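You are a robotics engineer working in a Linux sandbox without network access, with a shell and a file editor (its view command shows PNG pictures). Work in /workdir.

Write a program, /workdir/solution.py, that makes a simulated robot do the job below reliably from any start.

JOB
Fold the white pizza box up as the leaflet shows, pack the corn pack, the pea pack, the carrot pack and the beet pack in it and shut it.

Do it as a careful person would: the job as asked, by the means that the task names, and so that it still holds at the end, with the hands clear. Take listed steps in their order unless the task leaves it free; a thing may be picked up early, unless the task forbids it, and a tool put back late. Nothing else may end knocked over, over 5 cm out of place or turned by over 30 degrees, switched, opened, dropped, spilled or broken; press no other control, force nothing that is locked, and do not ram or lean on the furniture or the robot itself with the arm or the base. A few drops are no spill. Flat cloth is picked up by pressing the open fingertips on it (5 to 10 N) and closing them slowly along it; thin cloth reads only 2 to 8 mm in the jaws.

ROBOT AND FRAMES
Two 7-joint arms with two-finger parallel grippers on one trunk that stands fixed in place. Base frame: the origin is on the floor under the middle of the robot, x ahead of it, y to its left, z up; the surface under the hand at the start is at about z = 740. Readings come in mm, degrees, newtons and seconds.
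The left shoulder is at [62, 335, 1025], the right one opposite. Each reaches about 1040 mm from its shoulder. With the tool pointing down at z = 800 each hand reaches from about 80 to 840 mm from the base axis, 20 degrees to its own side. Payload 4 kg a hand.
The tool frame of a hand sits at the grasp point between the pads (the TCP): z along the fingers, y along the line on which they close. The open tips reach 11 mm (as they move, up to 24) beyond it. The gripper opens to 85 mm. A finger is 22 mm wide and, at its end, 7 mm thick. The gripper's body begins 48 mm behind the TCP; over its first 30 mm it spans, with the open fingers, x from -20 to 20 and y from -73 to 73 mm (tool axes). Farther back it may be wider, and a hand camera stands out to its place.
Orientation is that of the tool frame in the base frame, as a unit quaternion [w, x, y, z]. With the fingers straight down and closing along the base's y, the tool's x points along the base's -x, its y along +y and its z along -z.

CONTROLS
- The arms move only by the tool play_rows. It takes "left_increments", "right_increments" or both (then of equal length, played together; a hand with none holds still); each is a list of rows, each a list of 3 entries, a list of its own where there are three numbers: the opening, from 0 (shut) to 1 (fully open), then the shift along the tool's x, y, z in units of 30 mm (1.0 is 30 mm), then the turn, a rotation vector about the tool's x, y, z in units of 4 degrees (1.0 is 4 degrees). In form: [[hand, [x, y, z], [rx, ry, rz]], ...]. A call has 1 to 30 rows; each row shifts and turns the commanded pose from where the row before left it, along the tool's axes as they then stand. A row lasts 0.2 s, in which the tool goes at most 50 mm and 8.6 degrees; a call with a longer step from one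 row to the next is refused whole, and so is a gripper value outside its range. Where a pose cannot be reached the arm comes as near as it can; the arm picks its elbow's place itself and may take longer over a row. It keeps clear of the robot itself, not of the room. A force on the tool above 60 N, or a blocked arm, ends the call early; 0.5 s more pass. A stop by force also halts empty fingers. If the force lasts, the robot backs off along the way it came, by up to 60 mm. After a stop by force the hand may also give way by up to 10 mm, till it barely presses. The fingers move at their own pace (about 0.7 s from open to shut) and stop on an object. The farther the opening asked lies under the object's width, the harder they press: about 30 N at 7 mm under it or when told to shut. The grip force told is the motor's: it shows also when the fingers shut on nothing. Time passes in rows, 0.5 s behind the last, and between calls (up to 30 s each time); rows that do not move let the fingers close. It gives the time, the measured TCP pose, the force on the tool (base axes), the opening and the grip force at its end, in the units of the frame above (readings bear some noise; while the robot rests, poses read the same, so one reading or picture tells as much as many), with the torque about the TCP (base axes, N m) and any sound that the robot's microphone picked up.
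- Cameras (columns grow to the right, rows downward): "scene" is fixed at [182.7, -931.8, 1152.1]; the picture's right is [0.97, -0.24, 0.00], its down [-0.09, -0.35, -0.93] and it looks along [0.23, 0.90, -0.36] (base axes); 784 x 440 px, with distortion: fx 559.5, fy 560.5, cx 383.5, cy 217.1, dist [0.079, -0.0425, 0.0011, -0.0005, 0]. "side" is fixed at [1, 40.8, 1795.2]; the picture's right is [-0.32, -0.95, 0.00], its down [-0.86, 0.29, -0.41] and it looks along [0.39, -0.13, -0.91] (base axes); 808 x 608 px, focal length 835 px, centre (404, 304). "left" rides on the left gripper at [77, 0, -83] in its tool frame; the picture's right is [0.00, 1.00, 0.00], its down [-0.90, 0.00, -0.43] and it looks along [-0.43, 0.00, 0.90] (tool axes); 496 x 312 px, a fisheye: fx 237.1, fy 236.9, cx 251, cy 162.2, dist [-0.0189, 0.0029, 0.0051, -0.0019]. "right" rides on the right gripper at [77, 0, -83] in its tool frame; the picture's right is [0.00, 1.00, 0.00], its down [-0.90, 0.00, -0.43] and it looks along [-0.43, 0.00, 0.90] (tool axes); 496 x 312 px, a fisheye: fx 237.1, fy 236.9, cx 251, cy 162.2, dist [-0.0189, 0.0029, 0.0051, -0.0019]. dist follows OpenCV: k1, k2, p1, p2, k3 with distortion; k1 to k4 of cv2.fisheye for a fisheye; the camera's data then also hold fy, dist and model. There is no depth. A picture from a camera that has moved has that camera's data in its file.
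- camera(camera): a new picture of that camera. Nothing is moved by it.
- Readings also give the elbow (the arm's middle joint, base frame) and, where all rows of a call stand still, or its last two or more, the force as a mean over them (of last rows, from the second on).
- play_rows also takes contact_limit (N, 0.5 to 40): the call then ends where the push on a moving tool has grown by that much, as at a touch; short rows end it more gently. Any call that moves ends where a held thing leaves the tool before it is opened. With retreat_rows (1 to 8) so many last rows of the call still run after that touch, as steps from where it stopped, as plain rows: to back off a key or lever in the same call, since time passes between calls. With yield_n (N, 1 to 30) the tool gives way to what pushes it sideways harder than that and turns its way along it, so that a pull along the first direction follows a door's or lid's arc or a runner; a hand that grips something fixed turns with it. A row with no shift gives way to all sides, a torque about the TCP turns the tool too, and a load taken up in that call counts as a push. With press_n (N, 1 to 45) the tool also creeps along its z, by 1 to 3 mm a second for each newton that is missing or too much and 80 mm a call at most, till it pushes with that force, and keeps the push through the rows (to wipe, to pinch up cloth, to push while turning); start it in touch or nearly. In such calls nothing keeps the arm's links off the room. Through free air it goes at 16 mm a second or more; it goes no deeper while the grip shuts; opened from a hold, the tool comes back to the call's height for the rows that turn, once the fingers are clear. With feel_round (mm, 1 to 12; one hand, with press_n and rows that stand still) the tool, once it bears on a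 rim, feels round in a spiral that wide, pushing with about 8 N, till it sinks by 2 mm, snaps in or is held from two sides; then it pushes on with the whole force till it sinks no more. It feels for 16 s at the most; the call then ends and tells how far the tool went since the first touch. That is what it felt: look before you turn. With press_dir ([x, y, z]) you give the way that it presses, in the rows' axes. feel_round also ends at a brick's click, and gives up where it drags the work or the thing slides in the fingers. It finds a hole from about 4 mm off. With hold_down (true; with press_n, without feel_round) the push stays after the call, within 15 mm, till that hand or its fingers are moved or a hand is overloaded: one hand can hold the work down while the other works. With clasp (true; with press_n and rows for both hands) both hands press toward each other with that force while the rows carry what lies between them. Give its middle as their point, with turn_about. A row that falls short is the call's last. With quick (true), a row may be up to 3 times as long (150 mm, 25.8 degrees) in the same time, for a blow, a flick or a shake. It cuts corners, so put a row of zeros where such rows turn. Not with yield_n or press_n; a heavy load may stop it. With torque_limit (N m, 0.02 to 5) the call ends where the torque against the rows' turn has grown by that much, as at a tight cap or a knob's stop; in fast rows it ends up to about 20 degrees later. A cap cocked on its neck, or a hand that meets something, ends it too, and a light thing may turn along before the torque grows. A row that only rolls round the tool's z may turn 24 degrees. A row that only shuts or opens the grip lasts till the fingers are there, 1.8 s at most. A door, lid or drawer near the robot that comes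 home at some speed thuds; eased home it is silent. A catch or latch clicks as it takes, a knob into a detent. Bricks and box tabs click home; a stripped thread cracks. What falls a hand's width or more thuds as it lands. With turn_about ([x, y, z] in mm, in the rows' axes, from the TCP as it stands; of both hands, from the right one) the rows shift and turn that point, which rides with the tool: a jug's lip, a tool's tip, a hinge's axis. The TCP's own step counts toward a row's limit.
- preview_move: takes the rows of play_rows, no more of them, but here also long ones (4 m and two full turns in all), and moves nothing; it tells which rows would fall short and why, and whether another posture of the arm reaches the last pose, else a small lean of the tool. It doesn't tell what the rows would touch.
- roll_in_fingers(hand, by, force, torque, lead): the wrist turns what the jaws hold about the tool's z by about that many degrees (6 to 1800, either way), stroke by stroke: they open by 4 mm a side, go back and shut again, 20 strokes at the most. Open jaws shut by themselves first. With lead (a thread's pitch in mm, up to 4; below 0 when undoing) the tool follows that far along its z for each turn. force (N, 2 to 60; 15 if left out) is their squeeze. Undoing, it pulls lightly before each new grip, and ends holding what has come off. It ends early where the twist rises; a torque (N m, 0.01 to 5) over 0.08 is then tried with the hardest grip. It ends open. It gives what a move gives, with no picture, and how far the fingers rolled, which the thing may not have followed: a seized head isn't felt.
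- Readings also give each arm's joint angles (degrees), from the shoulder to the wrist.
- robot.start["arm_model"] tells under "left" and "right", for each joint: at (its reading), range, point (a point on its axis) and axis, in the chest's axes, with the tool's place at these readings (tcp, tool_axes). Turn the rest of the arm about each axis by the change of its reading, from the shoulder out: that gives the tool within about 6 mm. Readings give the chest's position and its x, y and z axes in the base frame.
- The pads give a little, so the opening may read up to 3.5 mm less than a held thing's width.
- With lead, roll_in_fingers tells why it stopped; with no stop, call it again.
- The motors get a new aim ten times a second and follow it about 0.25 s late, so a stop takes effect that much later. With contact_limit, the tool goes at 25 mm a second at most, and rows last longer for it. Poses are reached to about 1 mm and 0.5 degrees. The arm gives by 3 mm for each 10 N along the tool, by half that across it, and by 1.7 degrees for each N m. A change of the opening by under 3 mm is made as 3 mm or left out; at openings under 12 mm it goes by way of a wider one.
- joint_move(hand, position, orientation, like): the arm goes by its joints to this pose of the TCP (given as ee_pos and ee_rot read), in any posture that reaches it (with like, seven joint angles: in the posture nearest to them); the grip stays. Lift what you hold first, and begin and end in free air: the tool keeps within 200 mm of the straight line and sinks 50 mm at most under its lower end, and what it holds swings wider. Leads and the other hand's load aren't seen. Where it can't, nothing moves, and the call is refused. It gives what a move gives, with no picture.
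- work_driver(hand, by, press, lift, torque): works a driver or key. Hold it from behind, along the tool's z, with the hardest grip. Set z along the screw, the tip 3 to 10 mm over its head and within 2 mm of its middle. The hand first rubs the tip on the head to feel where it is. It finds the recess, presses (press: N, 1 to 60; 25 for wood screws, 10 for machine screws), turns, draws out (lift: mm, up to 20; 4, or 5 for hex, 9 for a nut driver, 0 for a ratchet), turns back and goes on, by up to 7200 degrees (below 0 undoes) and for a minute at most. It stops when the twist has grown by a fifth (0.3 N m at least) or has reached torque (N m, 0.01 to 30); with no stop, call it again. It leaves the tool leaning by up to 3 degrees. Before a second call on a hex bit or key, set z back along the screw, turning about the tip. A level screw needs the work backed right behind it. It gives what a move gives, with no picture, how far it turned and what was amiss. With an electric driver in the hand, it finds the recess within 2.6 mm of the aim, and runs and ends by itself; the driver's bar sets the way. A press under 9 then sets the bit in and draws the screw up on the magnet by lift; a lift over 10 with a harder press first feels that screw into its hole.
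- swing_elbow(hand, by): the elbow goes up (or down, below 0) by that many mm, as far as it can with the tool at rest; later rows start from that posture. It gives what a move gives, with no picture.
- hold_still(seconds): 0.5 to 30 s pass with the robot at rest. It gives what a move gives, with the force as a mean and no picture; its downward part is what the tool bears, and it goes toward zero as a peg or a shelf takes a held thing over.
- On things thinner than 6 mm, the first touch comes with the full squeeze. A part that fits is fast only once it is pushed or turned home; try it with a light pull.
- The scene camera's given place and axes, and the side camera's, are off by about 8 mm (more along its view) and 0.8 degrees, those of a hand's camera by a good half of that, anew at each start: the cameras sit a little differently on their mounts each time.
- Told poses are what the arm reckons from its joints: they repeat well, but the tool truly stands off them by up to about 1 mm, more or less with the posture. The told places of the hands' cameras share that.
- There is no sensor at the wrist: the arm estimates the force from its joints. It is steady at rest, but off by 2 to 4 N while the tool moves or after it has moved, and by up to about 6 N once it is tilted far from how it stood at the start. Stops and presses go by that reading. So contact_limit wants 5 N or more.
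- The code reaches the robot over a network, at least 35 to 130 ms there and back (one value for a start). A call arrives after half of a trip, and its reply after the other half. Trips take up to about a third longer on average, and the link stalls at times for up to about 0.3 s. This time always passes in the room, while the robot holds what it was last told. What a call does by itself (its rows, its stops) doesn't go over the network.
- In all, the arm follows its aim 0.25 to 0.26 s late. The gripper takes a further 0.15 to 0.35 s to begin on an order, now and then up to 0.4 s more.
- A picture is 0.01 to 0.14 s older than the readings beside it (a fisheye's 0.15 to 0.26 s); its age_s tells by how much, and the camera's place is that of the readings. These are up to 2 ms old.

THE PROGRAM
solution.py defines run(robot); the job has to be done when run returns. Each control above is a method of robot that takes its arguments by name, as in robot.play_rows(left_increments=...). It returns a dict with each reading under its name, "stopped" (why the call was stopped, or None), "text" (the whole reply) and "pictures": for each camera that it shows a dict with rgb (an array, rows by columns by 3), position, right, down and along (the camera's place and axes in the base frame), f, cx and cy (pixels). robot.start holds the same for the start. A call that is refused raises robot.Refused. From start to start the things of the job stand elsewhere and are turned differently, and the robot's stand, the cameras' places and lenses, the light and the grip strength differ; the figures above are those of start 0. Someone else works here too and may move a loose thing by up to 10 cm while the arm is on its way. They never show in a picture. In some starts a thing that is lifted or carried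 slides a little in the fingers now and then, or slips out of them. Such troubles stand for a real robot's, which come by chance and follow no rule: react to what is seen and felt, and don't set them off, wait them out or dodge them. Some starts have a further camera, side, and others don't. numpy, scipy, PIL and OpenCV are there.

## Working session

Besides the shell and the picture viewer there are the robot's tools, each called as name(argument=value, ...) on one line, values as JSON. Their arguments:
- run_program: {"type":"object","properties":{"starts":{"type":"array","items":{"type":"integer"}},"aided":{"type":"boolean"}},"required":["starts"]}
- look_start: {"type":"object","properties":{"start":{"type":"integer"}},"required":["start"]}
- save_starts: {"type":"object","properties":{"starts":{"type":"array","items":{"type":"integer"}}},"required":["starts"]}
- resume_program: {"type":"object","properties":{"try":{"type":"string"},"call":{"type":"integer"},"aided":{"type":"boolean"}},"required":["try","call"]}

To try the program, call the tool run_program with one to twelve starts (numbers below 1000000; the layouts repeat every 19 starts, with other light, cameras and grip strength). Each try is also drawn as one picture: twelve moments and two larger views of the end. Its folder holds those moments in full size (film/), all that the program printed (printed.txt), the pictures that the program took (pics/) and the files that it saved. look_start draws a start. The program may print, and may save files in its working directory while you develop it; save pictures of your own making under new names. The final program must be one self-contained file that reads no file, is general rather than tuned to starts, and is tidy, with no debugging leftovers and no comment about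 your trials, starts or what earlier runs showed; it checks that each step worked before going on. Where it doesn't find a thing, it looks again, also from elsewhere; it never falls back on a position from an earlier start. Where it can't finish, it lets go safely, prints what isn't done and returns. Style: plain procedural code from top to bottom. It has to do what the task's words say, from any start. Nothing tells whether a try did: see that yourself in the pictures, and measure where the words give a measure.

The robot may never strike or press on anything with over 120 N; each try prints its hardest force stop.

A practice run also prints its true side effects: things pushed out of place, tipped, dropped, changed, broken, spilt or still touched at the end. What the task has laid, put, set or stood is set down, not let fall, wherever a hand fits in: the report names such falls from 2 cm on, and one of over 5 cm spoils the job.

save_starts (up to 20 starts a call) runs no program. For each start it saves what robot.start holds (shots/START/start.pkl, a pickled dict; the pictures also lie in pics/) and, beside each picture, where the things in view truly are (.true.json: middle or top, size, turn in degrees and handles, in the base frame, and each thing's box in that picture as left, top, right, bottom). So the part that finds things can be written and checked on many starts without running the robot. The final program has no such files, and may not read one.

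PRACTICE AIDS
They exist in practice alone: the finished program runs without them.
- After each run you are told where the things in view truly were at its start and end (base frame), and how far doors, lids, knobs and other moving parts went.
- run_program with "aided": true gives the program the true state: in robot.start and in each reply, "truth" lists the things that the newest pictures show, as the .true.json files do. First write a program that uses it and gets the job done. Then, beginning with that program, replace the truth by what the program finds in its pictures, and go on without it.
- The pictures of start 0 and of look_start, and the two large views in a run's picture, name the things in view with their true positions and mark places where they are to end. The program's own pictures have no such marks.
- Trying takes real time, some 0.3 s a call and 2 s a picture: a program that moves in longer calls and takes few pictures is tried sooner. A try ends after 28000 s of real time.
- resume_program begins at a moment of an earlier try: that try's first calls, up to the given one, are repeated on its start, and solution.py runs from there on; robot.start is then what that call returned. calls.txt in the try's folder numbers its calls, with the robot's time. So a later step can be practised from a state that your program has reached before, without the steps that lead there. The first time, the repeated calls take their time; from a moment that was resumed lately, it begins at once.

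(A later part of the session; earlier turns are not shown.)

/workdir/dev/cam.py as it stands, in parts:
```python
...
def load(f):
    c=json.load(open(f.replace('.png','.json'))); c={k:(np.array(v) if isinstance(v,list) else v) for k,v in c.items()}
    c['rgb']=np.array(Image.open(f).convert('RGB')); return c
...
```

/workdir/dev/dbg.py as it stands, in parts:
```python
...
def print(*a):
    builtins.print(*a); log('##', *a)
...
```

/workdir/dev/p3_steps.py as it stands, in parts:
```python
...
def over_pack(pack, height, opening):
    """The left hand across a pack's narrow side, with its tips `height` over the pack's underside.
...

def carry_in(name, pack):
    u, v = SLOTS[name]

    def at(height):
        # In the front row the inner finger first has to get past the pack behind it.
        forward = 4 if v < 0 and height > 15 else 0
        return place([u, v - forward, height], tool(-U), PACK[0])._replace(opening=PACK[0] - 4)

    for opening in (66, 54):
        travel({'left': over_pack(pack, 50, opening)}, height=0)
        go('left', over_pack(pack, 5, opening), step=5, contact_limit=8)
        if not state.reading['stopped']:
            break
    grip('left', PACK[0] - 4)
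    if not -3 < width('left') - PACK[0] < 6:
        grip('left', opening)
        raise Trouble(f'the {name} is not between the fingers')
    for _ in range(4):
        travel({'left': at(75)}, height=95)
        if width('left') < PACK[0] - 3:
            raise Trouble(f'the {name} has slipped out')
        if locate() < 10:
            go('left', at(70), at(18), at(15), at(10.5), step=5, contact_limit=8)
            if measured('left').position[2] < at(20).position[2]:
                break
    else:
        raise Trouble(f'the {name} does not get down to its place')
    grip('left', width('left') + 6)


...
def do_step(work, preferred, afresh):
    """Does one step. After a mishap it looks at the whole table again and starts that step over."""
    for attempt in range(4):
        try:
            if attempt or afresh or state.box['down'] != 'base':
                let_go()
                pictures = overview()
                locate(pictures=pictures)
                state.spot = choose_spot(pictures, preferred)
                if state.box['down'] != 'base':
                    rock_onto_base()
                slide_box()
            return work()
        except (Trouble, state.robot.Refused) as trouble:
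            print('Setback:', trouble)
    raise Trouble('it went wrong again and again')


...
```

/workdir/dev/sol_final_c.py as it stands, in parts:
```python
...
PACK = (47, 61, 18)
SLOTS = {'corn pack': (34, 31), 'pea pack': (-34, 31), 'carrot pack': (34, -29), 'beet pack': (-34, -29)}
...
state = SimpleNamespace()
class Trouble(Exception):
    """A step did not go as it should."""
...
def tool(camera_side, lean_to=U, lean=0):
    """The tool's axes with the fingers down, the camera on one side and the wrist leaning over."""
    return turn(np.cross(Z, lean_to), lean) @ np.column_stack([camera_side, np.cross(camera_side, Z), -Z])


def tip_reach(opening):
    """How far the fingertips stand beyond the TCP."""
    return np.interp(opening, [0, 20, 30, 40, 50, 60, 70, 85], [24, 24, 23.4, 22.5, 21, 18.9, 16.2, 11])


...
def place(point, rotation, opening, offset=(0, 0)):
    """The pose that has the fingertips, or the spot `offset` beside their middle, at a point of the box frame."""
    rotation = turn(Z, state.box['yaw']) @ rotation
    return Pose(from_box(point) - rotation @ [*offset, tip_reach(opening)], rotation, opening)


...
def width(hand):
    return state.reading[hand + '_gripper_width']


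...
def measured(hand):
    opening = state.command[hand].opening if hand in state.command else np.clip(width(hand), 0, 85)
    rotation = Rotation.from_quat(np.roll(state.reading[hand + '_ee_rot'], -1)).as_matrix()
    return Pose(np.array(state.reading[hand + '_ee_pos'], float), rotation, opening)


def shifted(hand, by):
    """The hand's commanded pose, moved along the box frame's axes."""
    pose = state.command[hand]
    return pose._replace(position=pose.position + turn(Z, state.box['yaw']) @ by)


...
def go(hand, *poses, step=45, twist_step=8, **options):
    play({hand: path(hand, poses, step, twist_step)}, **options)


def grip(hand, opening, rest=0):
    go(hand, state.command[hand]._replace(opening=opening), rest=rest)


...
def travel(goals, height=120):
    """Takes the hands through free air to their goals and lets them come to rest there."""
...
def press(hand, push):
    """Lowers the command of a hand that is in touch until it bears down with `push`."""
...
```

```bash
cd /workdir && cat dev/p2b_track.py; cat dev/_rs.py; cat dev/dbg.py; ls runs | tail -20
```

```text
def fits(picture, box, error=np.zeros(6)):
    """Whether the picture shows hardly any wood where the box should be.

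    Faces that look down are left out, as the light off the table tints them brown.
    """
    picture = remount(picture, error)
    tinted = [project(picture, outline) for outline, (rotation, shift) in zip(outlines(box), panel_frames(box).values())
              if rotation[2, 2] * np.sign((picture['position'] - shift) @ rotation[:, 2]) < -0.2]
    inside = grow(silhouette(picture, box), -3) > grow(fill(picture['rgb'].shape, tinted), 3)
    return np.sum(grow(picture['wood'], -2)[inside]) <= 0.03 * inside.sum() + 20


def distance(box, other):
    """About how far the box's parts lie from where they would at the other place."""
    return np.hypot(box['x'] - other['x'], box['y'] - other['y']) + 2.5 * abs(wrap(box['yaw'] - other['yaw']))


def look(*cameras):
    return [dict(remount(prepare(call('camera', camera=name)['pictures'][name]), state.mounts[name]), camera=name)
            for name in cameras]


def support(pictures, box, span=3):
    """How much of the edges in the pictures lies on the box's rims."""
    return sum(len(np.unique(match_edges(picture, box, span)[1] // 6, axis=0)) for picture in pictures)


def follow_box(pictures, box, creases):
    """The box fitted to the pictures from a first guess; the named creases may stand at any angle."""
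    springy = ('back wall', 'lid', 'flap') if state.locked else ('near side', 'far side')
    loose = sorted({*creases, *(name for name in springy if box[name] > 8 and box['down'] == 'base')})
    for spans in ((16, 6), (6, 3)):
        for name in creases:
            guesses = [box | {name: angle} for angle in range(-4, 112, 4)]
            box = max(guesses, key=partial(support, pictures, span=spans[1]))
        box = fit_box(pictures, box, loose, spans=spans)[0]
    return box


def find_box(pictures, expected, creases):
    """The box as the pictures show it; if it is not quite where expected, the table round there is searched too."""
    box = follow_box(pictures, expected, creases)
    if distance(box, expected) > 8 or not all(fits(picture, box) for picture in pictures):
        found = search_box(pictures, expected | {name: box[name] for name in creases}, 130, 40)
        guesses = [found | {'x': found['x'] + x, 'y': found['y'] + y}
                   for x, y in ((0, 0), (15, 0), (-15, 0), (0, 25), (0, -25))]
        other = max((follow_box(pictures, guess, ()) for guess in guesses), key=partial(support, pictures))
        if support(pictures, other) > 1.05 * support(pictures, box):
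            box = follow_box(pictures, other, creases)
    return box


def locate(*creases, pictures=None):
    """Finds the box again and measures the named creases. Returns how far the box has moved."""
    pictures = pictures or look(*CAMERAS)
    before = state.box
    box = max((find_box(pictures, before | {'down': down}, creases) for down in {before['down'], 'base'}),
              key=partial(support, pictures))
    if support(pictures, box) < 80:
        raise Trouble('the box does not look as it should')
    state.box = box
    return distance(box, before)


def choose_spot(pictures, preferred):
    """The place near the preferred one that leaves the most bare table round the box."""
    left, right, scene = (table_map(picture, picture['wood'] | grow(silhouette(picture, state.box), 3)) > 0.5
                          for picture in pictures)
    # The scene camera also sees the table's wooden front, which must not count as part of its top.
    taken = grow(grow((left | right | grow(scene, -7)) == 0, -2), 2).astype(np.float32)
    shape = fill((241, 241), [points[:, :2] / GRID + 120
                              for points in outlines(dict(state.box, x=0, y=0, yaw=preferred['yaw']))])
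    weights = sum(weight * grow(shape, cells) for cells, weight in ((2, 3.0), (5, 3.0), (8, 0.3)))
    if not state.locked:
        # A finger has to get down to the table ahead of the front wall.
        finger = turn(Z, preferred['yaw'])[:2, 1] * -205 / GRID + 120
        weights += 15 * grow(fill(shape.shape, [[finger]]), 9)
    cost = cv2.filter2D(taken, -1, weights) + np.hypot(GRID_X - preferred['x'], GRID_Y - preferred['y'])
    cell = np.unravel_index(np.argmin(cost), cost.shape)
    return dict(preferred, x=GRID_X[cell], y=GRID_Y[cell])


# ---------------------------------------------------------------- finding the packs

# Each vegetable's range of hues, from red at 0 through yellow at 60 to green at 120.
HUES = {'corn pack': (40, 52), 'pea pack': (65, 140), 'carrot pack': (10, 24), 'beet pack': (-60, -3)}
WOOD = (1, 0.775, 0.565)


def off_colour(name, rgb, white):
    """How far colours lie from the vegetable's, in a light that makes white things look `white`; 0 if they match."""
    shares = np.log(rgb / white)
    hue = np.degrees(np.arctan2(shares @ [0, 0.866, -0.866], shares @ [1, -0.5, -0.5]))
    return 0.025 * abs(hue - np.clip(hue, *HUES[name])) + 3 * np.maximum(0.13 - np.ptp(shares, axis=-1), 0)


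def match_label(picture, name, centre, yaw, reach, cell, colour_weight=1):
    """The best place within `reach` of `centre` for a white label across the named pack."""
    def axis(half):
        return cell * np.arange(-(half // cell), half // cell + 1)

    def mean(image, area):
        return cv2.filter2D(image, -1, area / area.sum())

    def strip(first, last):
        return mean(flat, np.outer((axis(50) - first) * (axis(50) - last) <= 0, np.ones_like(axis(19))))[likely]

    grid = axis(reach + 50)
    points = np.dstack(np.meshgrid(grid, grid, 0)) @ turn(Z, yaw).T + centre
    flat = sample(picture['rgb'], project(picture, points)) + 1
    label = np.outer(np.clip(4.5 - abs(axis(26)) / 2, 0, 1), np.clip(9.5 - abs(axis(21)) / 2, 0, 1))
    white, whole = mean(flat, label), np.ones_like(label)
    blue = cv2.morphologyEx(flat[..., 2], cv2.MORPH_CLOSE, np.ones((int(4 // cell) | 1,) * 2))
    spread = np.sqrt(abs(mean(blue ** 2, whole) - mean(blue, whole) ** 2) + 25)
    score = (mean(blue, label) - mean(blue, 1 - label)) * label.std() / spread
    score -= 4 * np.maximum(abs(picture['wood_tint'] - 0.48 - tint(white)) - 0.22, 0)
    score *= np.outer(abs(grid) <= reach, abs(grid) <= reach)
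    likely = score > 0.4
    for end in (1, -1):
        # Each end has this vegetable's colour, and that colour stops with the pack.
        colour, beyond = strip(12 * end, 26 * end), strip(44 * end, 50 * end)
        score[likely] -= colour_weight * off_colour(name, colour, white[likely])
        score[likely] -= 3 * np.maximum(0.08 - np.ptp(np.log(colour / beyond), axis=1), 0)
    best = np.unravel_index(np.argmax(score), score.shape)
    return Pack(points[best], yaw, score[best])


def best_of(packs):
    return max(packs, key=lambda pack: pack.score)


def refine_pack(picture, pack, name, known=False):
    """The middle of the pack's top and the heading of its narrow side; None if it is not about there.

    Where it is `known` which pack this is, its colour counts for less, as a sheen on the film can wash that out.
    """
    least, weight = (0.5, 0.2) if known else (0.7, 1)
    pack = best_of(match_label(picture, name, pack.top, pack.yaw + by, 10, 0.7, weight) for by in range(-12, 13))
    return pack if pack.score > least else None


def find_pack(picture, name):
    centre = [*picture['position'][:2], TABLE + CARD + PACK[2]]
    pack = best_of(match_label(picture, name, centre, yaw, 270, 3) for yaw in range(0, 180, 10))
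    return refine_pack(picture, pack, name)


def vegetable_map(picture, name, height):
    """Where the vegetable shows at this height over the table; those of a hue like wood's have to be grainier."""
    rgb = picture['rgb']
    white = np.median(rgb[picture['wood']], axis=0) / WOOD
    mask = off_colour(name, cv2.blur(rgb, (5, 5)) + 1, white) < 0.12
    if name in ('corn pack', 'carrot pack'):
        grain = cv2.blur(np.sqrt(abs(cv2.cornerMinEigenVal(np.sqrt(rgb[..., 0] + rgb[..., 1]), 4))), (3, 3))
        mask &= (grain > 2.8 * np.median(grain[picture['wood']])) & (rgb[..., 0] > 0.45 * white[0])
    return grow(grow(table_map(picture, cv2.medianBlur(np.uint8(mask), 7), height) > 0.5, 4), -4).astype(float)


def match_outline(picture, name, centre, on_edge=False):
    """The pack near `centre` in a picture from above; None if its vegetable does not fill a pack's outline."""
    (narrow, long, height), least = (PACK[::-1], 0.5) if on_edge else (PACK, 0.66)
    seen = vegetable_map(picture, name, height) * (np.hypot(GRID_X - centre[0], GRID_Y - centre[1]) < 70)
    shapes = [fill((31, 31), [cv2.boxPoints(((15, 15), (narrow / GRID - 1, long / GRID - 1), yaw))])
              for yaw in range(0, 180, 5)]
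    shares = np.array([cv2.filter2D(seen, -1, cv2.blur(shape / shape.sum(), (3, 3))) for shape in shapes])
    step, row, column = np.unravel_index(np.argmax(shares), shares.shape)
    pack = Pack(np.array([GRID_X[row, column], GRID_Y[row, column], centre[2]]), 5 * step, shares.max(), on_edge)
    return pack if pack.score > least else None


def measure_pack(name, expected):
    """The flat pack as the left hand's camera sees it, by its label or else by its outline; None if it is not there."""
    picture = look('left')[0]
    pack = refine_pack(picture, expected, name, known=True)
    if pack:
        return pack
    pack = match_outline(picture, name, expected.top)
    return pack and (refine_pack(picture, pack, name) or pack)


def find_fallen_pack(pictures, name):
    """A pack whose label does not show is looked for where most of the pictures have its vegetable."""
    cell = np.argmax(cv2.blur(sum(vegetable_map(picture, name, PACK[2]) for picture in pictures), (9, 9)))
    centre = np.array([GRID_X.flat[cell], GRID_Y.flat[cell], TABLE + CARD + PACK[2]])
    travel({'left': Pose(np.array([max(290, centre[0] - 70), centre[1], TABLE + 150]), tool(U, -U, 5), 85)})
    above = look('left')[0]
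    return match_outline(above, name, centre) or match_outline(above, name, centre, on_edge=True)


def seek_pack(name, height):
    """Looks for the pack from one place after another, first on the side away from the lid."""
    pictures = []
    for x, y in ((410, 200), (340, 230), (400, 50), (460, 260), (400, -80)):
        travel({'left': Pose(np.array([x, y, TABLE + height]), tool(U, -U, 5), 85)}, height=150)
        pictures += look('left')
        pack = find_pack(pictures[-1], name)
        if pack:
            return pack
    return find_fallen_pack(pictures, name)

def run(robot):
    state.robot, state.reading = robot, robot.start
    D.ncall = 496; absorb(robot.start)
    state.command, state.clicks, state.locked = {}, 2, True
    state.mounts = {k: np.array(v) for k, v in {'left': [2.115723423144281, 1.4108859979602946, -1.671669744050437, -0.3968695713971598, 0.27654149497101294, 0.18648774528828585], 'right': [1.8001100804008916, -4.924058805298174, -1.2686098842099958, -0.3443914764489561, 0.23856800489896285, -0.223095848462224], 'scene': [-7.5660844594538545, 3.3119310156011315, 10.308784582472583, 0.72029625889168, 0.14505208940568415, -0.17757566652414156]}.items()}
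    look(*CAMERAS)
    state.box = true_box() | dict.fromkeys(TRAY + ['near back ear', 'far back ear'], 89.5) | {'back wall': 41, 'lid': 0, 'flap': 55, 'near wing': 96, 'far wing': 96}
    call('hold_still', seconds=0.5)
    state.command = {h: measured(h) for h in HANDS}
    state.spot = SPOT = dict(x=420, y=-45, yaw=180)
    name = 'carrot pack'
    pack = approach_pack(name)
    for k in range(3):
        travel({'left': over_pack(pack, 40, 54)}, height=0)
        go('left', over_pack(pack, 5, 54), step=5, contact_limit=8)
        if measured('left').position[2] < over_pack(pack, 14, 54).position[2]:
            print('down', k); break
        press('left', 5)
        for w in (60, 66, 72, 78, 84):
            by = tip_reach(w) - tip_reach(state.command['left'].opening)
            go('left', shifted('left', by * Z)._replace(opening=w), rest=1); look('left'); log(tru())
        go('left', shifted('left', 30 * Z))
    let_go()


# ================= DEV ONLY
import builtins, pickle, sys, time
np.set_printoptions(suppress=True, precision=1, linewidth=200)
D = SimpleNamespace(T={}, looks=[], npic=0, ncall=0, old={}, last=[], fn='')
SHORT = {'far side': 'left side', 'near side': 'right side', 'far front ear': 'left front ear', 'near front ear': 'right front ear', 'far back ear': 'left back ear', 'near back ear': 'right back ear', 'front wall': 'front wall', 'wall top': 'wall top', 'inner wall': 'inner wall', 'back wall': 'back wall', 'lid': 'lid', 'far wing': 'left lid wing', 'near wing': 'right lid wing', 'flap': 'lid flap'}
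AB = {n: ''.join(w[0] for w in n.split()).upper() for n in SHORT} | {'front wall': 'FRW', 'flap': 'FLAP', 'lid': 'LID'}
def to_box(point): return (point - from_box(np.zeros(3))) @ turn(Z, state.box['yaw'])
def log(*a):
    with open('log.txt', 'a') as f: builtins.print(*a, file=f)
def print(*a):
    builtins.print(*a); log('##', *a)
def absorb(r):
    for t in r.get('truth') or []: D.T[t['name'].replace('white pizza box', 'box')] = dict(t, n=D.ncall)
def true_box():
    if 'box' not in D.T: return None
    b = D.T['box']
    return dict(base=0, down='lid' if b.get('tilt', 0) > 15 else 'base', x=b['centre'][0], y=b['centre'][1] + 86.6 * (1 - np.cos(np.radians(b.get('tilt', 0)))), yaw=b['yaw'] % 360, **{n: D.T.get('box ' + t, {}).get('now', 0) for n, t in SHORT.items()})
def tru():
    b = true_box()
    if not b: return ''
    now = {AB[n]: round(b[n]) for n in SHORT}; now['box'] = '%d,%d/%d/t%d' % (b['x'], b['y'], b['yaw'], D.T['box'].get('tilt', 0))
    for n in SLOTS:
        if n in D.T and 'shut' not in D.fn: now[n[:4]] = '%d,%d,%d/%d/%d' % (*D.T[n]['centre'], D.T[n]['yaw'], D.T[n].get('tilt', 0))
    t = ' '.join('%s=%s' % (k, v) for k, v in now.items() if D.old.get(k, 0) != v); D.old = now
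    return t
_call = call
def call(control, **kw):
    if not D.ncall: absorb(state.robot.start)
    D.ncall += 1
    r = _call(control, **kw); absorb(r)
    with open('states.pkl', 'ab') as f: pickle.dump((D.ncall, {k: ({h: tuple(p) for h, p in v.items()} if k == 'command' else v) for k, v in vars(state).items() if k not in ('robot', 'reading')}), f)
    if control == 'camera':
        D.last.append(D.npic); D.npic += 1; return r
    f = sys._getframe(1)
    while f.f_code.co_name in ('play', 'go', 'grip', 'travel', 'swing', 'press'): f = f.f_back
    D.fn = f.f_code.co_name
    fm = lambda v: ','.join('%.0f' % x for x in v)
    s = ''
    for h in HANDS:
        if h + '_increments' in kw or kw.get('hand') == h:
            m = measured(h)
            s += ' %s tip %s F %s w%.1f' % (h[0].upper(), fm(to_box(m.position + m.rotation[:, 2] * tip_reach(width(h)))), fm(force(h)), width(h))
            if control == 'joint_move': s += ' q ' + fm(r[h + '_joint angles'])
    if r['left_elbow'][1] > 370: s += ' ELBOW %d' % r['left_elbow'][1]
    log('%d %.0fs %s:%d' % (D.ncall, r['clock'], f.f_code.co_name, f.f_lineno - f.f_code.co_firstlineno) + s, tru(), *re.findall('heard:.*', r['text']), ('STOP ' + r['stopped'][:90]) if r.get('stopped') else '', *re.findall('out of reach.*', r['text']))
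    return r
def keep(kind, **kw):
    D.looks.append(dict(kind=kind, call=D.ncall, pics=D.last[-3:], truth=true_box(), T={k: v for k, v in D.T.items() if 'pack' in k}, age={n: D.ncall - D.T.get('box ' + t, {}).get('n', 0) for n, t in SHORT.items()}, mounts=dict(state.mounts), locked=state.locked, spot=getattr(state, 'spot', None), **kw))
    pickle.dump(D.looks, open('looks.pkl', 'wb'))
_locate = globals().get('locate'); _find_pack = refine_pack
def locate(*names, pictures=None):
    pictures = pictures or look(*CAMERAS)
    before = dict(state.box); t0 = time.process_time()
    keep('box', names=names, before=before)
    t = true_box()
    if _locate:
        moved = _locate(*names, pictures=pictures)
    else:
        state.box = t; moved = distance(before, t)
    b = D.looks[-1]['after'] = dict(state.box)
    err = ' err %.1f,%.1f/%.1f ' % (b['x'] - t['x'], b['y'] - t['y'], b['yaw'] - t['yaw']) + ' '.join('%s%+.0f' % (AB[n], b[n] - t[n]) for n in SHORT if abs(b[n] - t[n]) > 4 and D.looks[-1]['age'][n] < 4) if t else ''
    log('  LOOK %d %.1f,%.1f/%.1f moved %.1f' % (len(D.looks) - 1, b['x'], b['y'], b['yaw'], moved), *['%s:%.0f' % (AB[n], b[n]) for n in names], err, 'ONBACK' * (b['down'] == 'lid'), '(%.1fs)' % (time.process_time() - t0), tru())
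    return moved
_seek = seek_pack
def seek_pack(name, h):
    D.name = name; p = _seek(name, h)
    if not p or p.on_edge or p.top[0] % 4 == 0: log('  FALLEN', p, tru())
    return p
def refine_pack(picture, near, *a, **k):
    a += tuple(k.values())
    name = D.name
    keep('pack', name=name, before=dict(state.box), near=(SimpleNamespace(**near._asdict()), *a))
    p = _find_pack(picture, near, *a); t = D.T.get(name)
    log('  PACK %d' % (len(D.looks) - 1), name, p and '%.1f,%.1f/%d s%.2f' % (*p.top[:2], p.yaw, p.score), p and t and 'err %.1f,%.1f/%.0f' % (*(p.top - t['centre'])[:2], wrap(p.yaw - t['yaw'], 180)), tru())
    return p
_choose = choose_spot
def choose_spot(*a):
    s = _choose(*a); log('  SPOT', s['x'], s['y'], 'mounts', *state.mounts.values()); return s
073_start237
073_start238
073_start239
073_start240
073_start241
073_start242
074_start213
075_start236
075_start243
075_start244
075_start245
075_start246
075_start247
075_start248
075_start249
075_start250
075_start251
075_start252
075_start253
076_start250
```

```bash
cd /workdir && ls runs/076_start250 runs/076_start250/pics | head -40; python3 - <<'E'
import json,glob
f=sorted(glob.glob('shots/0/pics/*.true.json')+glob.glob('shots/0/*.true.json'))
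print(f)
for t in json.load(open(f[-1])) if isinstance(json.load(open(f[-1])),list) else json.load(open(f[-1])).get('things',[]):
    if 'pizza' not in t['name']: print(t)
E
```

```text
runs/076_start250:
calls.txt
film
film.png
log.txt
looks.pkl
pics
printed.txt
solution.py
states.pkl

runs/076_start250/pics:
548_scene.json
548_scene.png
549_left.json
549_left.png
550_right.json
550_right.png
551_scene.json
551_scene.png
554_left.json
554_left.png
556_left.json
556_left.png
563_left.json
563_left.png
565_left.json
565_left.png
567_left.json
567_left.png
569_left.json
569_left.png
571_left.json
571_left.png
['shots/0/pics/000_left.true.json', 'shots/0/pics/000_right.true.json', 'shots/0/pics/000_scene.true.json', 'shots/0/pics/000_side.true.json']
{'name': 'corn pack', 'centre': [336.0, 221.0, 753.0], 'size': [47.0, 61.0, 18.0], 'yaw': -88.0, 'tilt': 0, 'foot_top_z': [744.0, 762.0], 'box': [158, 427, 206, 484]}
{'name': 'pea pack', 'centre': [334.0, 143.0, 753.0], 'size': [47.0, 61.0, 18.0], 'yaw': -93.0, 'tilt': 0, 'foot_top_z': [744.0, 762.0], 'box': [219, 410, 265, 465]}
{'name': 'carrot pack', 'centre': [432.0, 219.0, 753.0], 'size': [47.0, 61.0, 18.0], 'yaw': -95.0, 'tilt': 0, 'foot_top_z': [744.0, 762.0], 'box': [146, 360, 189, 413]}
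{'name': 'beet pack', 'centre': [430.0, 141.0, 753.0], 'size': [47.0, 61.0, 18.0], 'yaw': -89.0, 'tilt': 0, 'foot_top_z': [744.0, 762.0], 'box': [203, 344, 249, 396]}
{'name': 'box folding leaflet', 'centre': [701.0, -128.0, 873.0], 'size': [420.0, 193.0, 265.0], 'yaw': -91.0, 'tilt': 0, 'foot_top_z': [740.0, 1005.0], 'box': [169, 0, 512, 246]}
```

```bash
cd /workdir && cp dev/p3_steps.py dev/p3_c.py && python3 - <<'E'
p='dev/p3_steps.py'
s=open(p).read()
old=s[s.index("def carry_in(name, pack):"):s.index("    for _ in range(4):\n        travel({'left': at(75)}")]
new='''def drag_neighbour_aside():
    """Opens the jaws while a finger bears on the pack next to the wanted one, which draws the two apart."""
    press('left', 5)
    for opening in range(60, 85, 6):
        rise = tip_reach(opening) - tip_reach(state.command['left'].opening)
        go('left', shifted('left', rise * Z)._replace(opening=opening), rest=1)


def take_pack(name, pack):
    for opening in (66, 54):
        travel({'left': over_pack(pack, 50, opening)}, height=0)
        go('left', over_pack(pack, 5, opening), step=5, contact_limit=8)
        if not state.reading['stopped']:
            break
    if measured('left').position[2] > over_pack(pack, 14, opening).position[2]:
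        drag_neighbour_aside()
        raise Trouble(f'the fingers had no room beside the {name}')
    grip('left', PACK[0] - 4)
    if not -3 < width('left') - PACK[0] < 6:
        grip('left', opening)
        raise Trouble(f'the {name} is not between the fingers')


def carry_in(name):
    u, v = SLOTS[name]

    def at(height):
        # In the front row the inner finger first has to get past the pack behind it.
        forward = 4 if v < 0 and height > 15 else 0
        return place([u, v - forward, height], tool(-U), PACK[0])._replace(opening=PACK[0] - 4)

'''
s=s.replace(old,new)
s=s.replace("        carry_in(name, pack)\n","        take_pack(name, pack)\n        carry_in(name)\n")
s=s.replace("    for attempt in range(4):","    for attempt in range(6):")
open(p,'w').write(s)
E
diff dev/p3_c.py dev/p3_steps.py
./rc 075_start250 496 "for work in (partial(put_pack_in, 'carrot pack'), partial(put_pack_in, 'beet pack'), check_packs, shut_lid):
    do_step(work, SPOT, False)
let_go()"
```

```text
432,433c432,437
< def carry_in(name, pack):
<     u, v = SLOTS[name]
---
> def drag_neighbour_aside():
>     """Opens the jaws while a finger bears on the pack next to the wanted one, which draws the two apart."""
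>     press('left', 5)
>     for opening in range(60, 85, 6):
>         rise = tip_reach(opening) - tip_reach(state.command['left'].opening)
>         go('left', shifted('left', rise * Z)._replace(opening=opening), rest=1)
435,438d438
<     def at(height):
<         # In the front row the inner finger first has to get past the pack behind it.
<         forward = 4 if v < 0 and height > 15 else 0
<         return place([u, v - forward, height], tool(-U), PACK[0])._replace(opening=PACK[0] - 4)
439a440
> def take_pack(name, pack):
444a446,448
>     if measured('left').position[2] > over_pack(pack, 14, opening).position[2]:
>         drag_neighbour_aside()
>         raise Trouble(f'the fingers had no room beside the {name}')
448a453,462
> 
> 
> def carry_in(name):
>     u, v = SLOTS[name]
> 
>     def at(height):
>         # In the front row the inner finger first has to get past the pack behind it.
>         forward = 4 if v < 0 and height > 15 else 0
>         return place([u, v - forward, height], tool(-U), PACK[0])._replace(opening=PACK[0] - 4)
> 
486c500,501
<         carry_in(name, pack)
---
>         take_pack(name, pack)
>         carry_in(name)
556c571
<     for attempt in range(4):
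---
>     for attempt in range(6):
1379 solution.py
```

resume_program(try="075_start250", call=496, aided=true)

```text
start 250: the program ran to its end; ended at 967 s after 105 calls; force stops 0; side effects: none; picture: runs/077_start250/film.png
truly, at the start (base frame, mm): white pizza box middle [442.0, -176.0, 741.0], turned -150.0 degrees; corn pack middle [370.0, 275.0, 753.0], turned -115.0 degrees; white pizza box inside top [442.0, -177.0, 743.0], turned -150.0 degrees; pea pack middle [333.0, 207.0, 753.0], turned -120.0 degrees; carrot pack middle [455.0, 230.0, 753.0], turned -122.0 degrees; beet pack middle [418.0, 161.0, 753.0], turned -116.0 degrees; white pizza box left front ear middle [478.0, -25.0, 741.0], turned to -0.0 degrees (shut 90.0, open 0.0); white pizza box front wall middle [386.0, -79.0, 741.0], turned to -0.0 degrees (shut 90.0, open 0.0); white pizza box wall top middle [372.0, -54.0, 741.0], turned to -0.0 degrees (shut 90.0, open 0.0); white pizza box left side middle [534.0, -123.0, 741.0], turned to -0.0 degrees (shut 90.0, open 0.0); white pizza box inner wall middle [358.0, -30.0, 741.0], turned to 0.0 degrees (shut 90.0, open 0.0); white pizza box right front ear middle [293.0, -131.0, 741.0], turned to -0.0 degrees (shut 90.0, open 0.0); white pizza box right side middle [349.0, -229.0, 741.0], turned to -0.0 degrees (shut 90.0, open 0.0); white pizza box left back ear middle [589.0, -219.0, 741.0], turned to 0.0 degrees (shut 90.0, open 0.0); white pizza box back wall middle [497.0, -273.0, 741.0], turned to -0.0 degrees (shut 90.0, open 0.0); box folding leaflet middle [750.0, -150.0, 873.0], turned -76.0 degrees
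truly, at the end (base frame, mm): white pizza box middle [424.0, -38.0, 741.0], turned 179.0 degrees; corn pack middle [391.0, -70.0, 752.0], turned -90.0 degrees; white pizza box inside top [424.0, -40.0, 743.0], turned 179.0 degrees; pea pack middle [460.0, -73.0, 752.0], turned -90.0 degrees; carrot pack middle [393.0, -8.0, 752.0], turned -91.0 degrees; beet pack middle [459.0, -9.0, 752.0], turned -91.0 degrees; white pizza box wall top middle [425.0, 45.0, 792.0], turned to 89.5 degrees (shut 90.0, open 0.0); white pizza box lid middle [424.0, -45.0, 789.0], turned to 94.2 degrees (shut 90.0, open 0.0); white pizza box inner wall middle [425.0, 42.0, 767.0], turned to 89.7 degrees (shut 90.0, open 0.0); white pizza box front wall middle [425.0, 49.0, 767.0], turned to 89.4 degrees (shut 90.0, open 0.0); white pizza box lid flap middle [425.0, 37.0, 766.0], turned to 85.6 degrees (shut 90.0, open 0.0); white pizza box right lid wing middle [349.0, -42.0, 770.0], turned to 95.7 degrees (shut 90.0, open 0.0); white pizza box right side middle [342.0, -37.0, 767.0], turned to 89.7 degrees (shut 90.0, open 0.0); white pizza box left lid wing middle [498.0, -43.0, 770.0], turned to 97.0 degrees (shut 90.0, open 0.0); white pizza box left side middle [505.0, -39.0, 767.0], turned to 89.7 degrees (shut 90.0, open 0.0); white pizza box back wall middle [423.0, -126.0, 767.0], turned to 87.6 degrees (shut 90.0, open 0.0)
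truly, parts that move: white pizza box left front ear turns from 90 (shut) to 0 (open) degrees: -0 at the start, -0 to 90 on the way, 89.6 at the end; white pizza box front wall turns from 90 (shut) to 0 (open) degrees: -0 at the start, -0 to 90.5 on the way, 89.4 at the end; white pizza box wall top turns from 90 (shut) to 0 (open) degrees: -0 at the start, -0 to 89.6 on the way, 89.5 at the end; white pizza box left side turns from 90 (shut) to 0 (open) degrees: -0 at the start, -0 to 89.8 on the way, 89.7 at the end; white pizza box inner wall turns from 90 (shut) to 0 (open) degrees: 0 at the start, 0 to 89.7 on the way, 89.7 at the end; white pizza box right front ear turns from 90 (shut) to 0 (open) degrees: -0 at the start, -0 to -0 on the way, -0 at the end; white pizza box right side turns from 90 (shut) to 0 (open) degrees: -0 at the start, -0 to 89.8 on the way, 89.7 at the end; white pizza box left back ear turns from 90 (shut) to 0 (open) degrees: 0 at the start, 0 to 92 on the way, 89.4 at the end
Setback: the fingers had no room beside the carrot pack
```

```bash
cd /workdir && ./mk final && cp solution.py dev/sol_final_d.py && awk 'length>120' solution.py | wc -l
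```

```text
1285 solution.py
0
```

run_program(starts=[254,255,256,257,258,259,260,261,262,263,264,265])

```text
start 254: the program ran to its end; ended at 889 s after 520 calls; force stops 0; side effects: none; picture: runs/078_start254/film.png
truly, at the start (base frame, mm): white pizza box middle [341.0, -147.0, 741.0], turned -180.0 degrees; corn pack middle [390.0, 159.0, 753.0], turned 71.0 degrees; white pizza box inside top [341.0, -149.0, 743.0], turned -180.0 degrees; pea pack middle [419.0, 232.0, 753.0], turned 66.0 degrees; carrot pack middle [301.0, 195.0, 753.0], turned 64.0 degrees; beet pack middle [330.0, 267.0, 753.0], turned 70.0 degrees; white pizza box front wall middle [341.0, -36.0, 741.0], turned to -0.0 degrees (shut 90.0, open 0.0); white pizza box wall top middle [341.0, -7.0, 741.0], turned to -0.0 degrees (shut 90.0, open 0.0); white pizza box left front ear middle [447.0, -35.0, 741.0], turned to -0.0 degrees (shut 90.0, open 0.0); white pizza box inner wall middle [341.0, 21.0, 741.0], turned to 0.0 degrees (shut 90.0, open 0.0); white pizza box left side middle [448.0, -147.0, 741.0], turned to -0.0 degrees (shut 90.0, open 0.0); white pizza box right front ear middle [234.0, -35.0, 741.0], turned to -0.0 degrees (shut 90.0, open 0.0); white pizza box right side middle [234.0, -148.0, 741.0], turned to -0.0 degrees (shut 90.0, open 0.0); white pizza box back wall middle [341.0, -259.0, 741.0], turned to -0.0 degrees (shut 90.0, open 0.0); white pizza box left back ear middle [448.0, -258.0, 741.0], turned to 0.0 degrees (shut 90.0, open 0.0); pack tray middle [360.0, 213.0, 745.0], turned 68.0 degrees
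truly, at the end (base frame, mm): white pizza box middle [422.0, -40.0, 741.0], turned -180.0 degrees; corn pack middle [387.0, -72.0, 752.0], turned 91.0 degrees; white pizza box inside top [422.0, -41.0, 743.0], turned -180.0 degrees; pea pack middle [455.0, -73.0, 752.0], turned 91.0 degrees; carrot pack middle [388.0, -9.0, 752.0], turned 90.0 degrees; beet pack middle [454.0, -10.0, 752.0], turned 92.0 degrees; white pizza box wall top middle [422.0, 44.0, 792.0], turned to 87.7 degrees (shut 90.0, open 0.0); white pizza box lid middle [422.0, -47.0, 789.0], turned to 94.4 degrees (shut 90.0, open 0.0); white pizza box inner wall middle [422.0, 40.0, 767.0], turned to 91.5 degrees (shut 90.0, open 0.0); white pizza box front wall middle [422.0, 47.0, 767.0], turned to 89.4 degrees (shut 90.0, open 0.0); white pizza box lid flap middle [422.0, 36.0, 765.0], turned to 85.4 degrees (shut 90.0, open 0.0); white pizza box left front ear middle [474.0, 44.0, 767.0], turned to 89.6 degrees (shut 90.0, open 0.0); white pizza box right lid wing middle [347.0, -44.0, 769.0], turned to 96.1 degrees (shut 90.0, open 0.0); white pizza box right side middle [341.0, -40.0, 767.0], turned to 89.7 degrees (shut 90.0, open 0.0); white pizza box left lid wing middle [497.0, -44.0, 769.0], turned to 96.9 degrees (shut 90.0, open 0.0); white pizza box left side middle [504.0, -39.0, 767.0], turned to 89.8 degrees (shut 90.0, open 0.0)
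truly, parts that move: white pizza box front wall turns from 90 (shut) to 0 (open) degrees: -0 at the start, -0 to 91.4 on the way, 89.4 at the end; white pizza box wall top turns from 90 (shut) to 0 (open) degrees: -0 at the start, -0 to 95.3 on the way, 87.7 at the end; white pizza box left front ear turns from 90 (shut) to 0 (open) degrees: -0 at the start, -18 to 157 on the way, 89.6 at the end; white pizza box inner wall turns from 90 (shut) to 0 (open) degrees: 0 at the start, 0 to 121.2 on the way, 91.5 at the end; white pizza box left side turns from 90 (shut) to 0 (open) degrees: -0 at the start, -0 to 142.6 on the way, 89.8 at the end; white pizza box right front ear turns from 90 (shut) to 0 (open) degrees: -0 at the start, -12.5 to 158.2 on the way, 89.6 at the end; white pizza box right side turns from 90 (shut) to 0 (open) degrees: -0 at the start, -0 to 140.5 on the way, 89.7 at the end; white pizza box back wall turns from 90 (shut) to 0 (open) degrees: -0 at the start, -2.3 to 90.6 on the way, 87.6 at the end
The box is folded, packed and shut.

start 255: the program ran to its end; ended at 1002 s after 630 calls; force stops 0; side effects: none; picture: runs/078_start255/film.png
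truly, at the start (base frame, mm): white pizza box middle [462.0, -112.0, 741.0], turned 147.0 degrees; corn pack middle [445.0, 175.0, 753.0], turned 7.0 degrees; white pizza box inside top [461.0, -113.0, 743.0], turned 147.0 degrees; pea pack middle [523.0, 181.0, 753.0], turned 2.0 degrees; carrot pack middle [438.0, 271.0, 753.0], turned 0.0 degrees; beet pack middle [516.0, 277.0, 753.0], turned 6.0 degrees; pack tray middle [480.0, 226.0, 745.0], turned 4.0 degrees; white pizza box right side middle [372.0, -54.0, 741.0], turned to 0.0 degrees (shut 90.0, open 0.0); white pizza box front wall middle [522.0, -18.0, 741.0], turned to -0.0 degrees (shut 90.0, open 0.0); white pizza box wall top middle [538.0, 6.0, 741.0], turned to -0.0 degrees (shut 90.0, open 0.0); white pizza box right front ear middle [433.0, 41.0, 741.0], turned to -0.0 degrees (shut 90.0, open 0.0); white pizza box left side middle [551.0, -169.0, 741.0], turned to -0.0 degrees (shut 90.0, open 0.0); white pizza box back wall middle [401.0, -205.0, 741.0], turned to -0.0 degrees (shut 90.0, open 0.0); white pizza box inner wall middle [553.0, 30.0, 741.0], turned to 0.0 degrees (shut 90.0, open 0.0); white pizza box right back ear middle [312.0, -147.0, 741.0], turned to 0.0 degrees (shut 90.0, open 0.0); white pizza box left front ear middle [612.0, -75.0, 741.0], turned to -0.0 degrees (shut 90.0, open 0.0)
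truly, at the end (base frame, mm): white pizza box middle [422.0, -43.0, 741.0], turned -180.0 degrees; corn pack middle [387.0, -76.0, 752.0], turned 91.0 degrees; white pizza box inside top [422.0, -45.0, 743.0], turned -180.0 degrees; pea pack middle [453.0, -76.0, 752.0], turned 89.0 degrees; carrot pack middle [386.0, -11.0, 752.0], turned 90.0 degrees; beet pack middle [454.0, -13.0, 752.0], turned 90.0 degrees; white pizza box wall top middle [421.0, 40.0, 792.0], turned to 88.6 degrees (shut 90.0, open 0.0); white pizza box lid middle [422.0, -50.0, 789.0], turned to 94.0 degrees (shut 90.0, open 0.0); white pizza box inner wall middle [421.0, 37.0, 767.0], turned to 90.6 degrees (shut 90.0, open 0.0); white pizza box front wall middle [421.0, 44.0, 767.0], turned to 89.4 degrees (shut 90.0, open 0.0); white pizza box lid flap middle [421.0, 32.0, 766.0], turned to 85.7 degrees (shut 90.0, open 0.0); white pizza box right front ear middle [369.0, 40.0, 767.0], turned to 89.6 degrees (shut 90.0, open 0.0); white pizza box left front ear middle [473.0, 41.0, 767.0], turned to 89.6 degrees (shut 90.0, open 0.0); white pizza box right lid wing middle [346.0, -48.0, 770.0], turned to 95.6 degrees (shut 90.0, open 0.0); white pizza box right side middle [340.0, -44.0, 767.0], turned to 89.7 degrees (shut 90.0, open 0.0); white pizza box left lid wing middle [496.0, -47.0, 770.0], turned to 97.5 degrees (shut 90.0, open 0.0)
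truly, parts that move: white pizza box right side turns from 90 (shut) to 0 (open) degrees: 0 at the start, 0 to 141.4 on the way, 89.7 at the end; white pizza box front wall turns from 90 (shut) to 0 (open) degrees: -0 at the start, -0 to 91.3 on the way, 89.4 at the end; white pizza box wall top turns from 90 (shut) to 0 (open) degrees: -0 at the start, -0 to 95.3 on the way, 88.6 at the end; white pizza box right front ear turns from 90 (shut) to 0 (open) degrees: -0 at the start, -14.3 to 156.9 on the way, 89.6 at the end; white pizza box left side turns from 90 (shut) to 0 (open) degrees: -0 at the start, -0 to 141.9 on the way, 89.7 at the end; white pizza box back wall turns from 90 (shut) to 0 (open) degrees: -0 at the start, -1.5 to 90.6 on the way, 87.6 at the end; white pizza box inner wall turns from 90 (shut) to 0 (open) degrees: 0 at the start, 0 to 119.7 on the way, 90.6 at the end; white pizza box right back ear turns from 90 (shut) to 0 (open) degrees: 0 at the start, -14.3 to 157.5 on the way, 89.4 at the end
The box is folded, packed and shut.

start 256: the program ran to its end; ended at 942 s after 550 calls; force stops 0; side effects: none; picture: runs/078_start256/film.png
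truly, at the start (base frame, mm): white pizza box middle [350.0, -94.0, 741.0], turned -165.0 degrees; corn pack middle [276.0, 314.0, 753.0], turned -86.0 degrees; white pizza box inside top [351.0, -96.0, 743.0], turned -165.0 degrees; pea pack middle [277.0, 236.0, 753.0], turned -91.0 degrees; carrot pack middle [372.0, 315.0, 753.0], turned -93.0 degrees; beet pack middle [373.0, 237.0, 753.0], turned -87.0 degrees; white pizza box front wall middle [321.0, 14.0, 741.0], turned to -0.0 degrees (shut 90.0, open 0.0); white pizza box left front ear middle [424.0, 42.0, 741.0], turned to -0.0 degrees (shut 90.0, open 0.0); white pizza box wall top middle [314.0, 41.0, 741.0], turned to -0.0 degrees (shut 90.0, open 0.0); white pizza box left side middle [453.0, -66.0, 741.0], turned to -0.0 degrees (shut 90.0, open 0.0); white pizza box inner wall middle [306.0, 68.0, 741.0], turned to 0.0 degrees (shut 90.0, open 0.0); white pizza box right front ear middle [218.0, -13.0, 741.0], turned to -0.0 degrees (shut 90.0, open 0.0); white pizza box right side middle [247.0, -122.0, 741.0], turned to -0.0 degrees (shut 90.0, open 0.0); white pizza box back wall middle [380.0, -202.0, 741.0], turned to -0.0 degrees (shut 90.0, open 0.0); pack tray middle [324.0, 276.0, 745.0], turned -89.0 degrees; white pizza box left back ear middle [482.0, -174.0, 741.0], turned to 0.0 degrees (shut 90.0, open 0.0)
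truly, at the end (base frame, mm): white pizza box middle [426.0, -39.0, 741.0], turned -179.0 degrees; corn pack middle [394.0, -74.0, 752.0], turned -88.0 degrees; white pizza box inside top [426.0, -41.0, 743.0], turned -179.0 degrees; pea pack middle [462.0, -70.0, 752.0], turned -87.0 degrees; carrot pack middle [392.0, -10.0, 752.0], turned -87.0 degrees; beet pack middle [461.0, -8.0, 752.0], turned -87.0 degrees; white pizza box wall top middle [424.0, 44.0, 792.0], turned to 89.4 degrees (shut 90.0, open 0.0); white pizza box lid middle [426.0, -46.0, 790.0], turned to 93.6 degrees (shut 90.0, open 0.0); white pizza box lid flap middle [424.0, 36.0, 768.0], turned to 86.2 degrees (shut 90.0, open 0.0); white pizza box inner wall middle [424.0, 41.0, 767.0], turned to 89.8 degrees (shut 90.0, open 0.0); white pizza box front wall middle [424.0, 48.0, 767.0], turned to 89.4 degrees (shut 90.0, open 0.0); white pizza box right front ear middle [371.0, 43.0, 767.0], turned to 89.6 degrees (shut 90.0, open 0.0); white pizza box left front ear middle [476.0, 46.0, 767.0], turned to 89.6 degrees (shut 90.0, open 0.0); white pizza box right lid wing middle [350.0, -45.0, 770.0], turned to 94.7 degrees (shut 90.0, open 0.0); white pizza box right side middle [344.0, -41.0, 767.0], turned to 89.7 degrees (shut 90.0, open 0.0); white pizza box left lid wing middle [501.0, -41.0, 770.0], turned to 96.5 degrees (shut 90.0, open 0.0)
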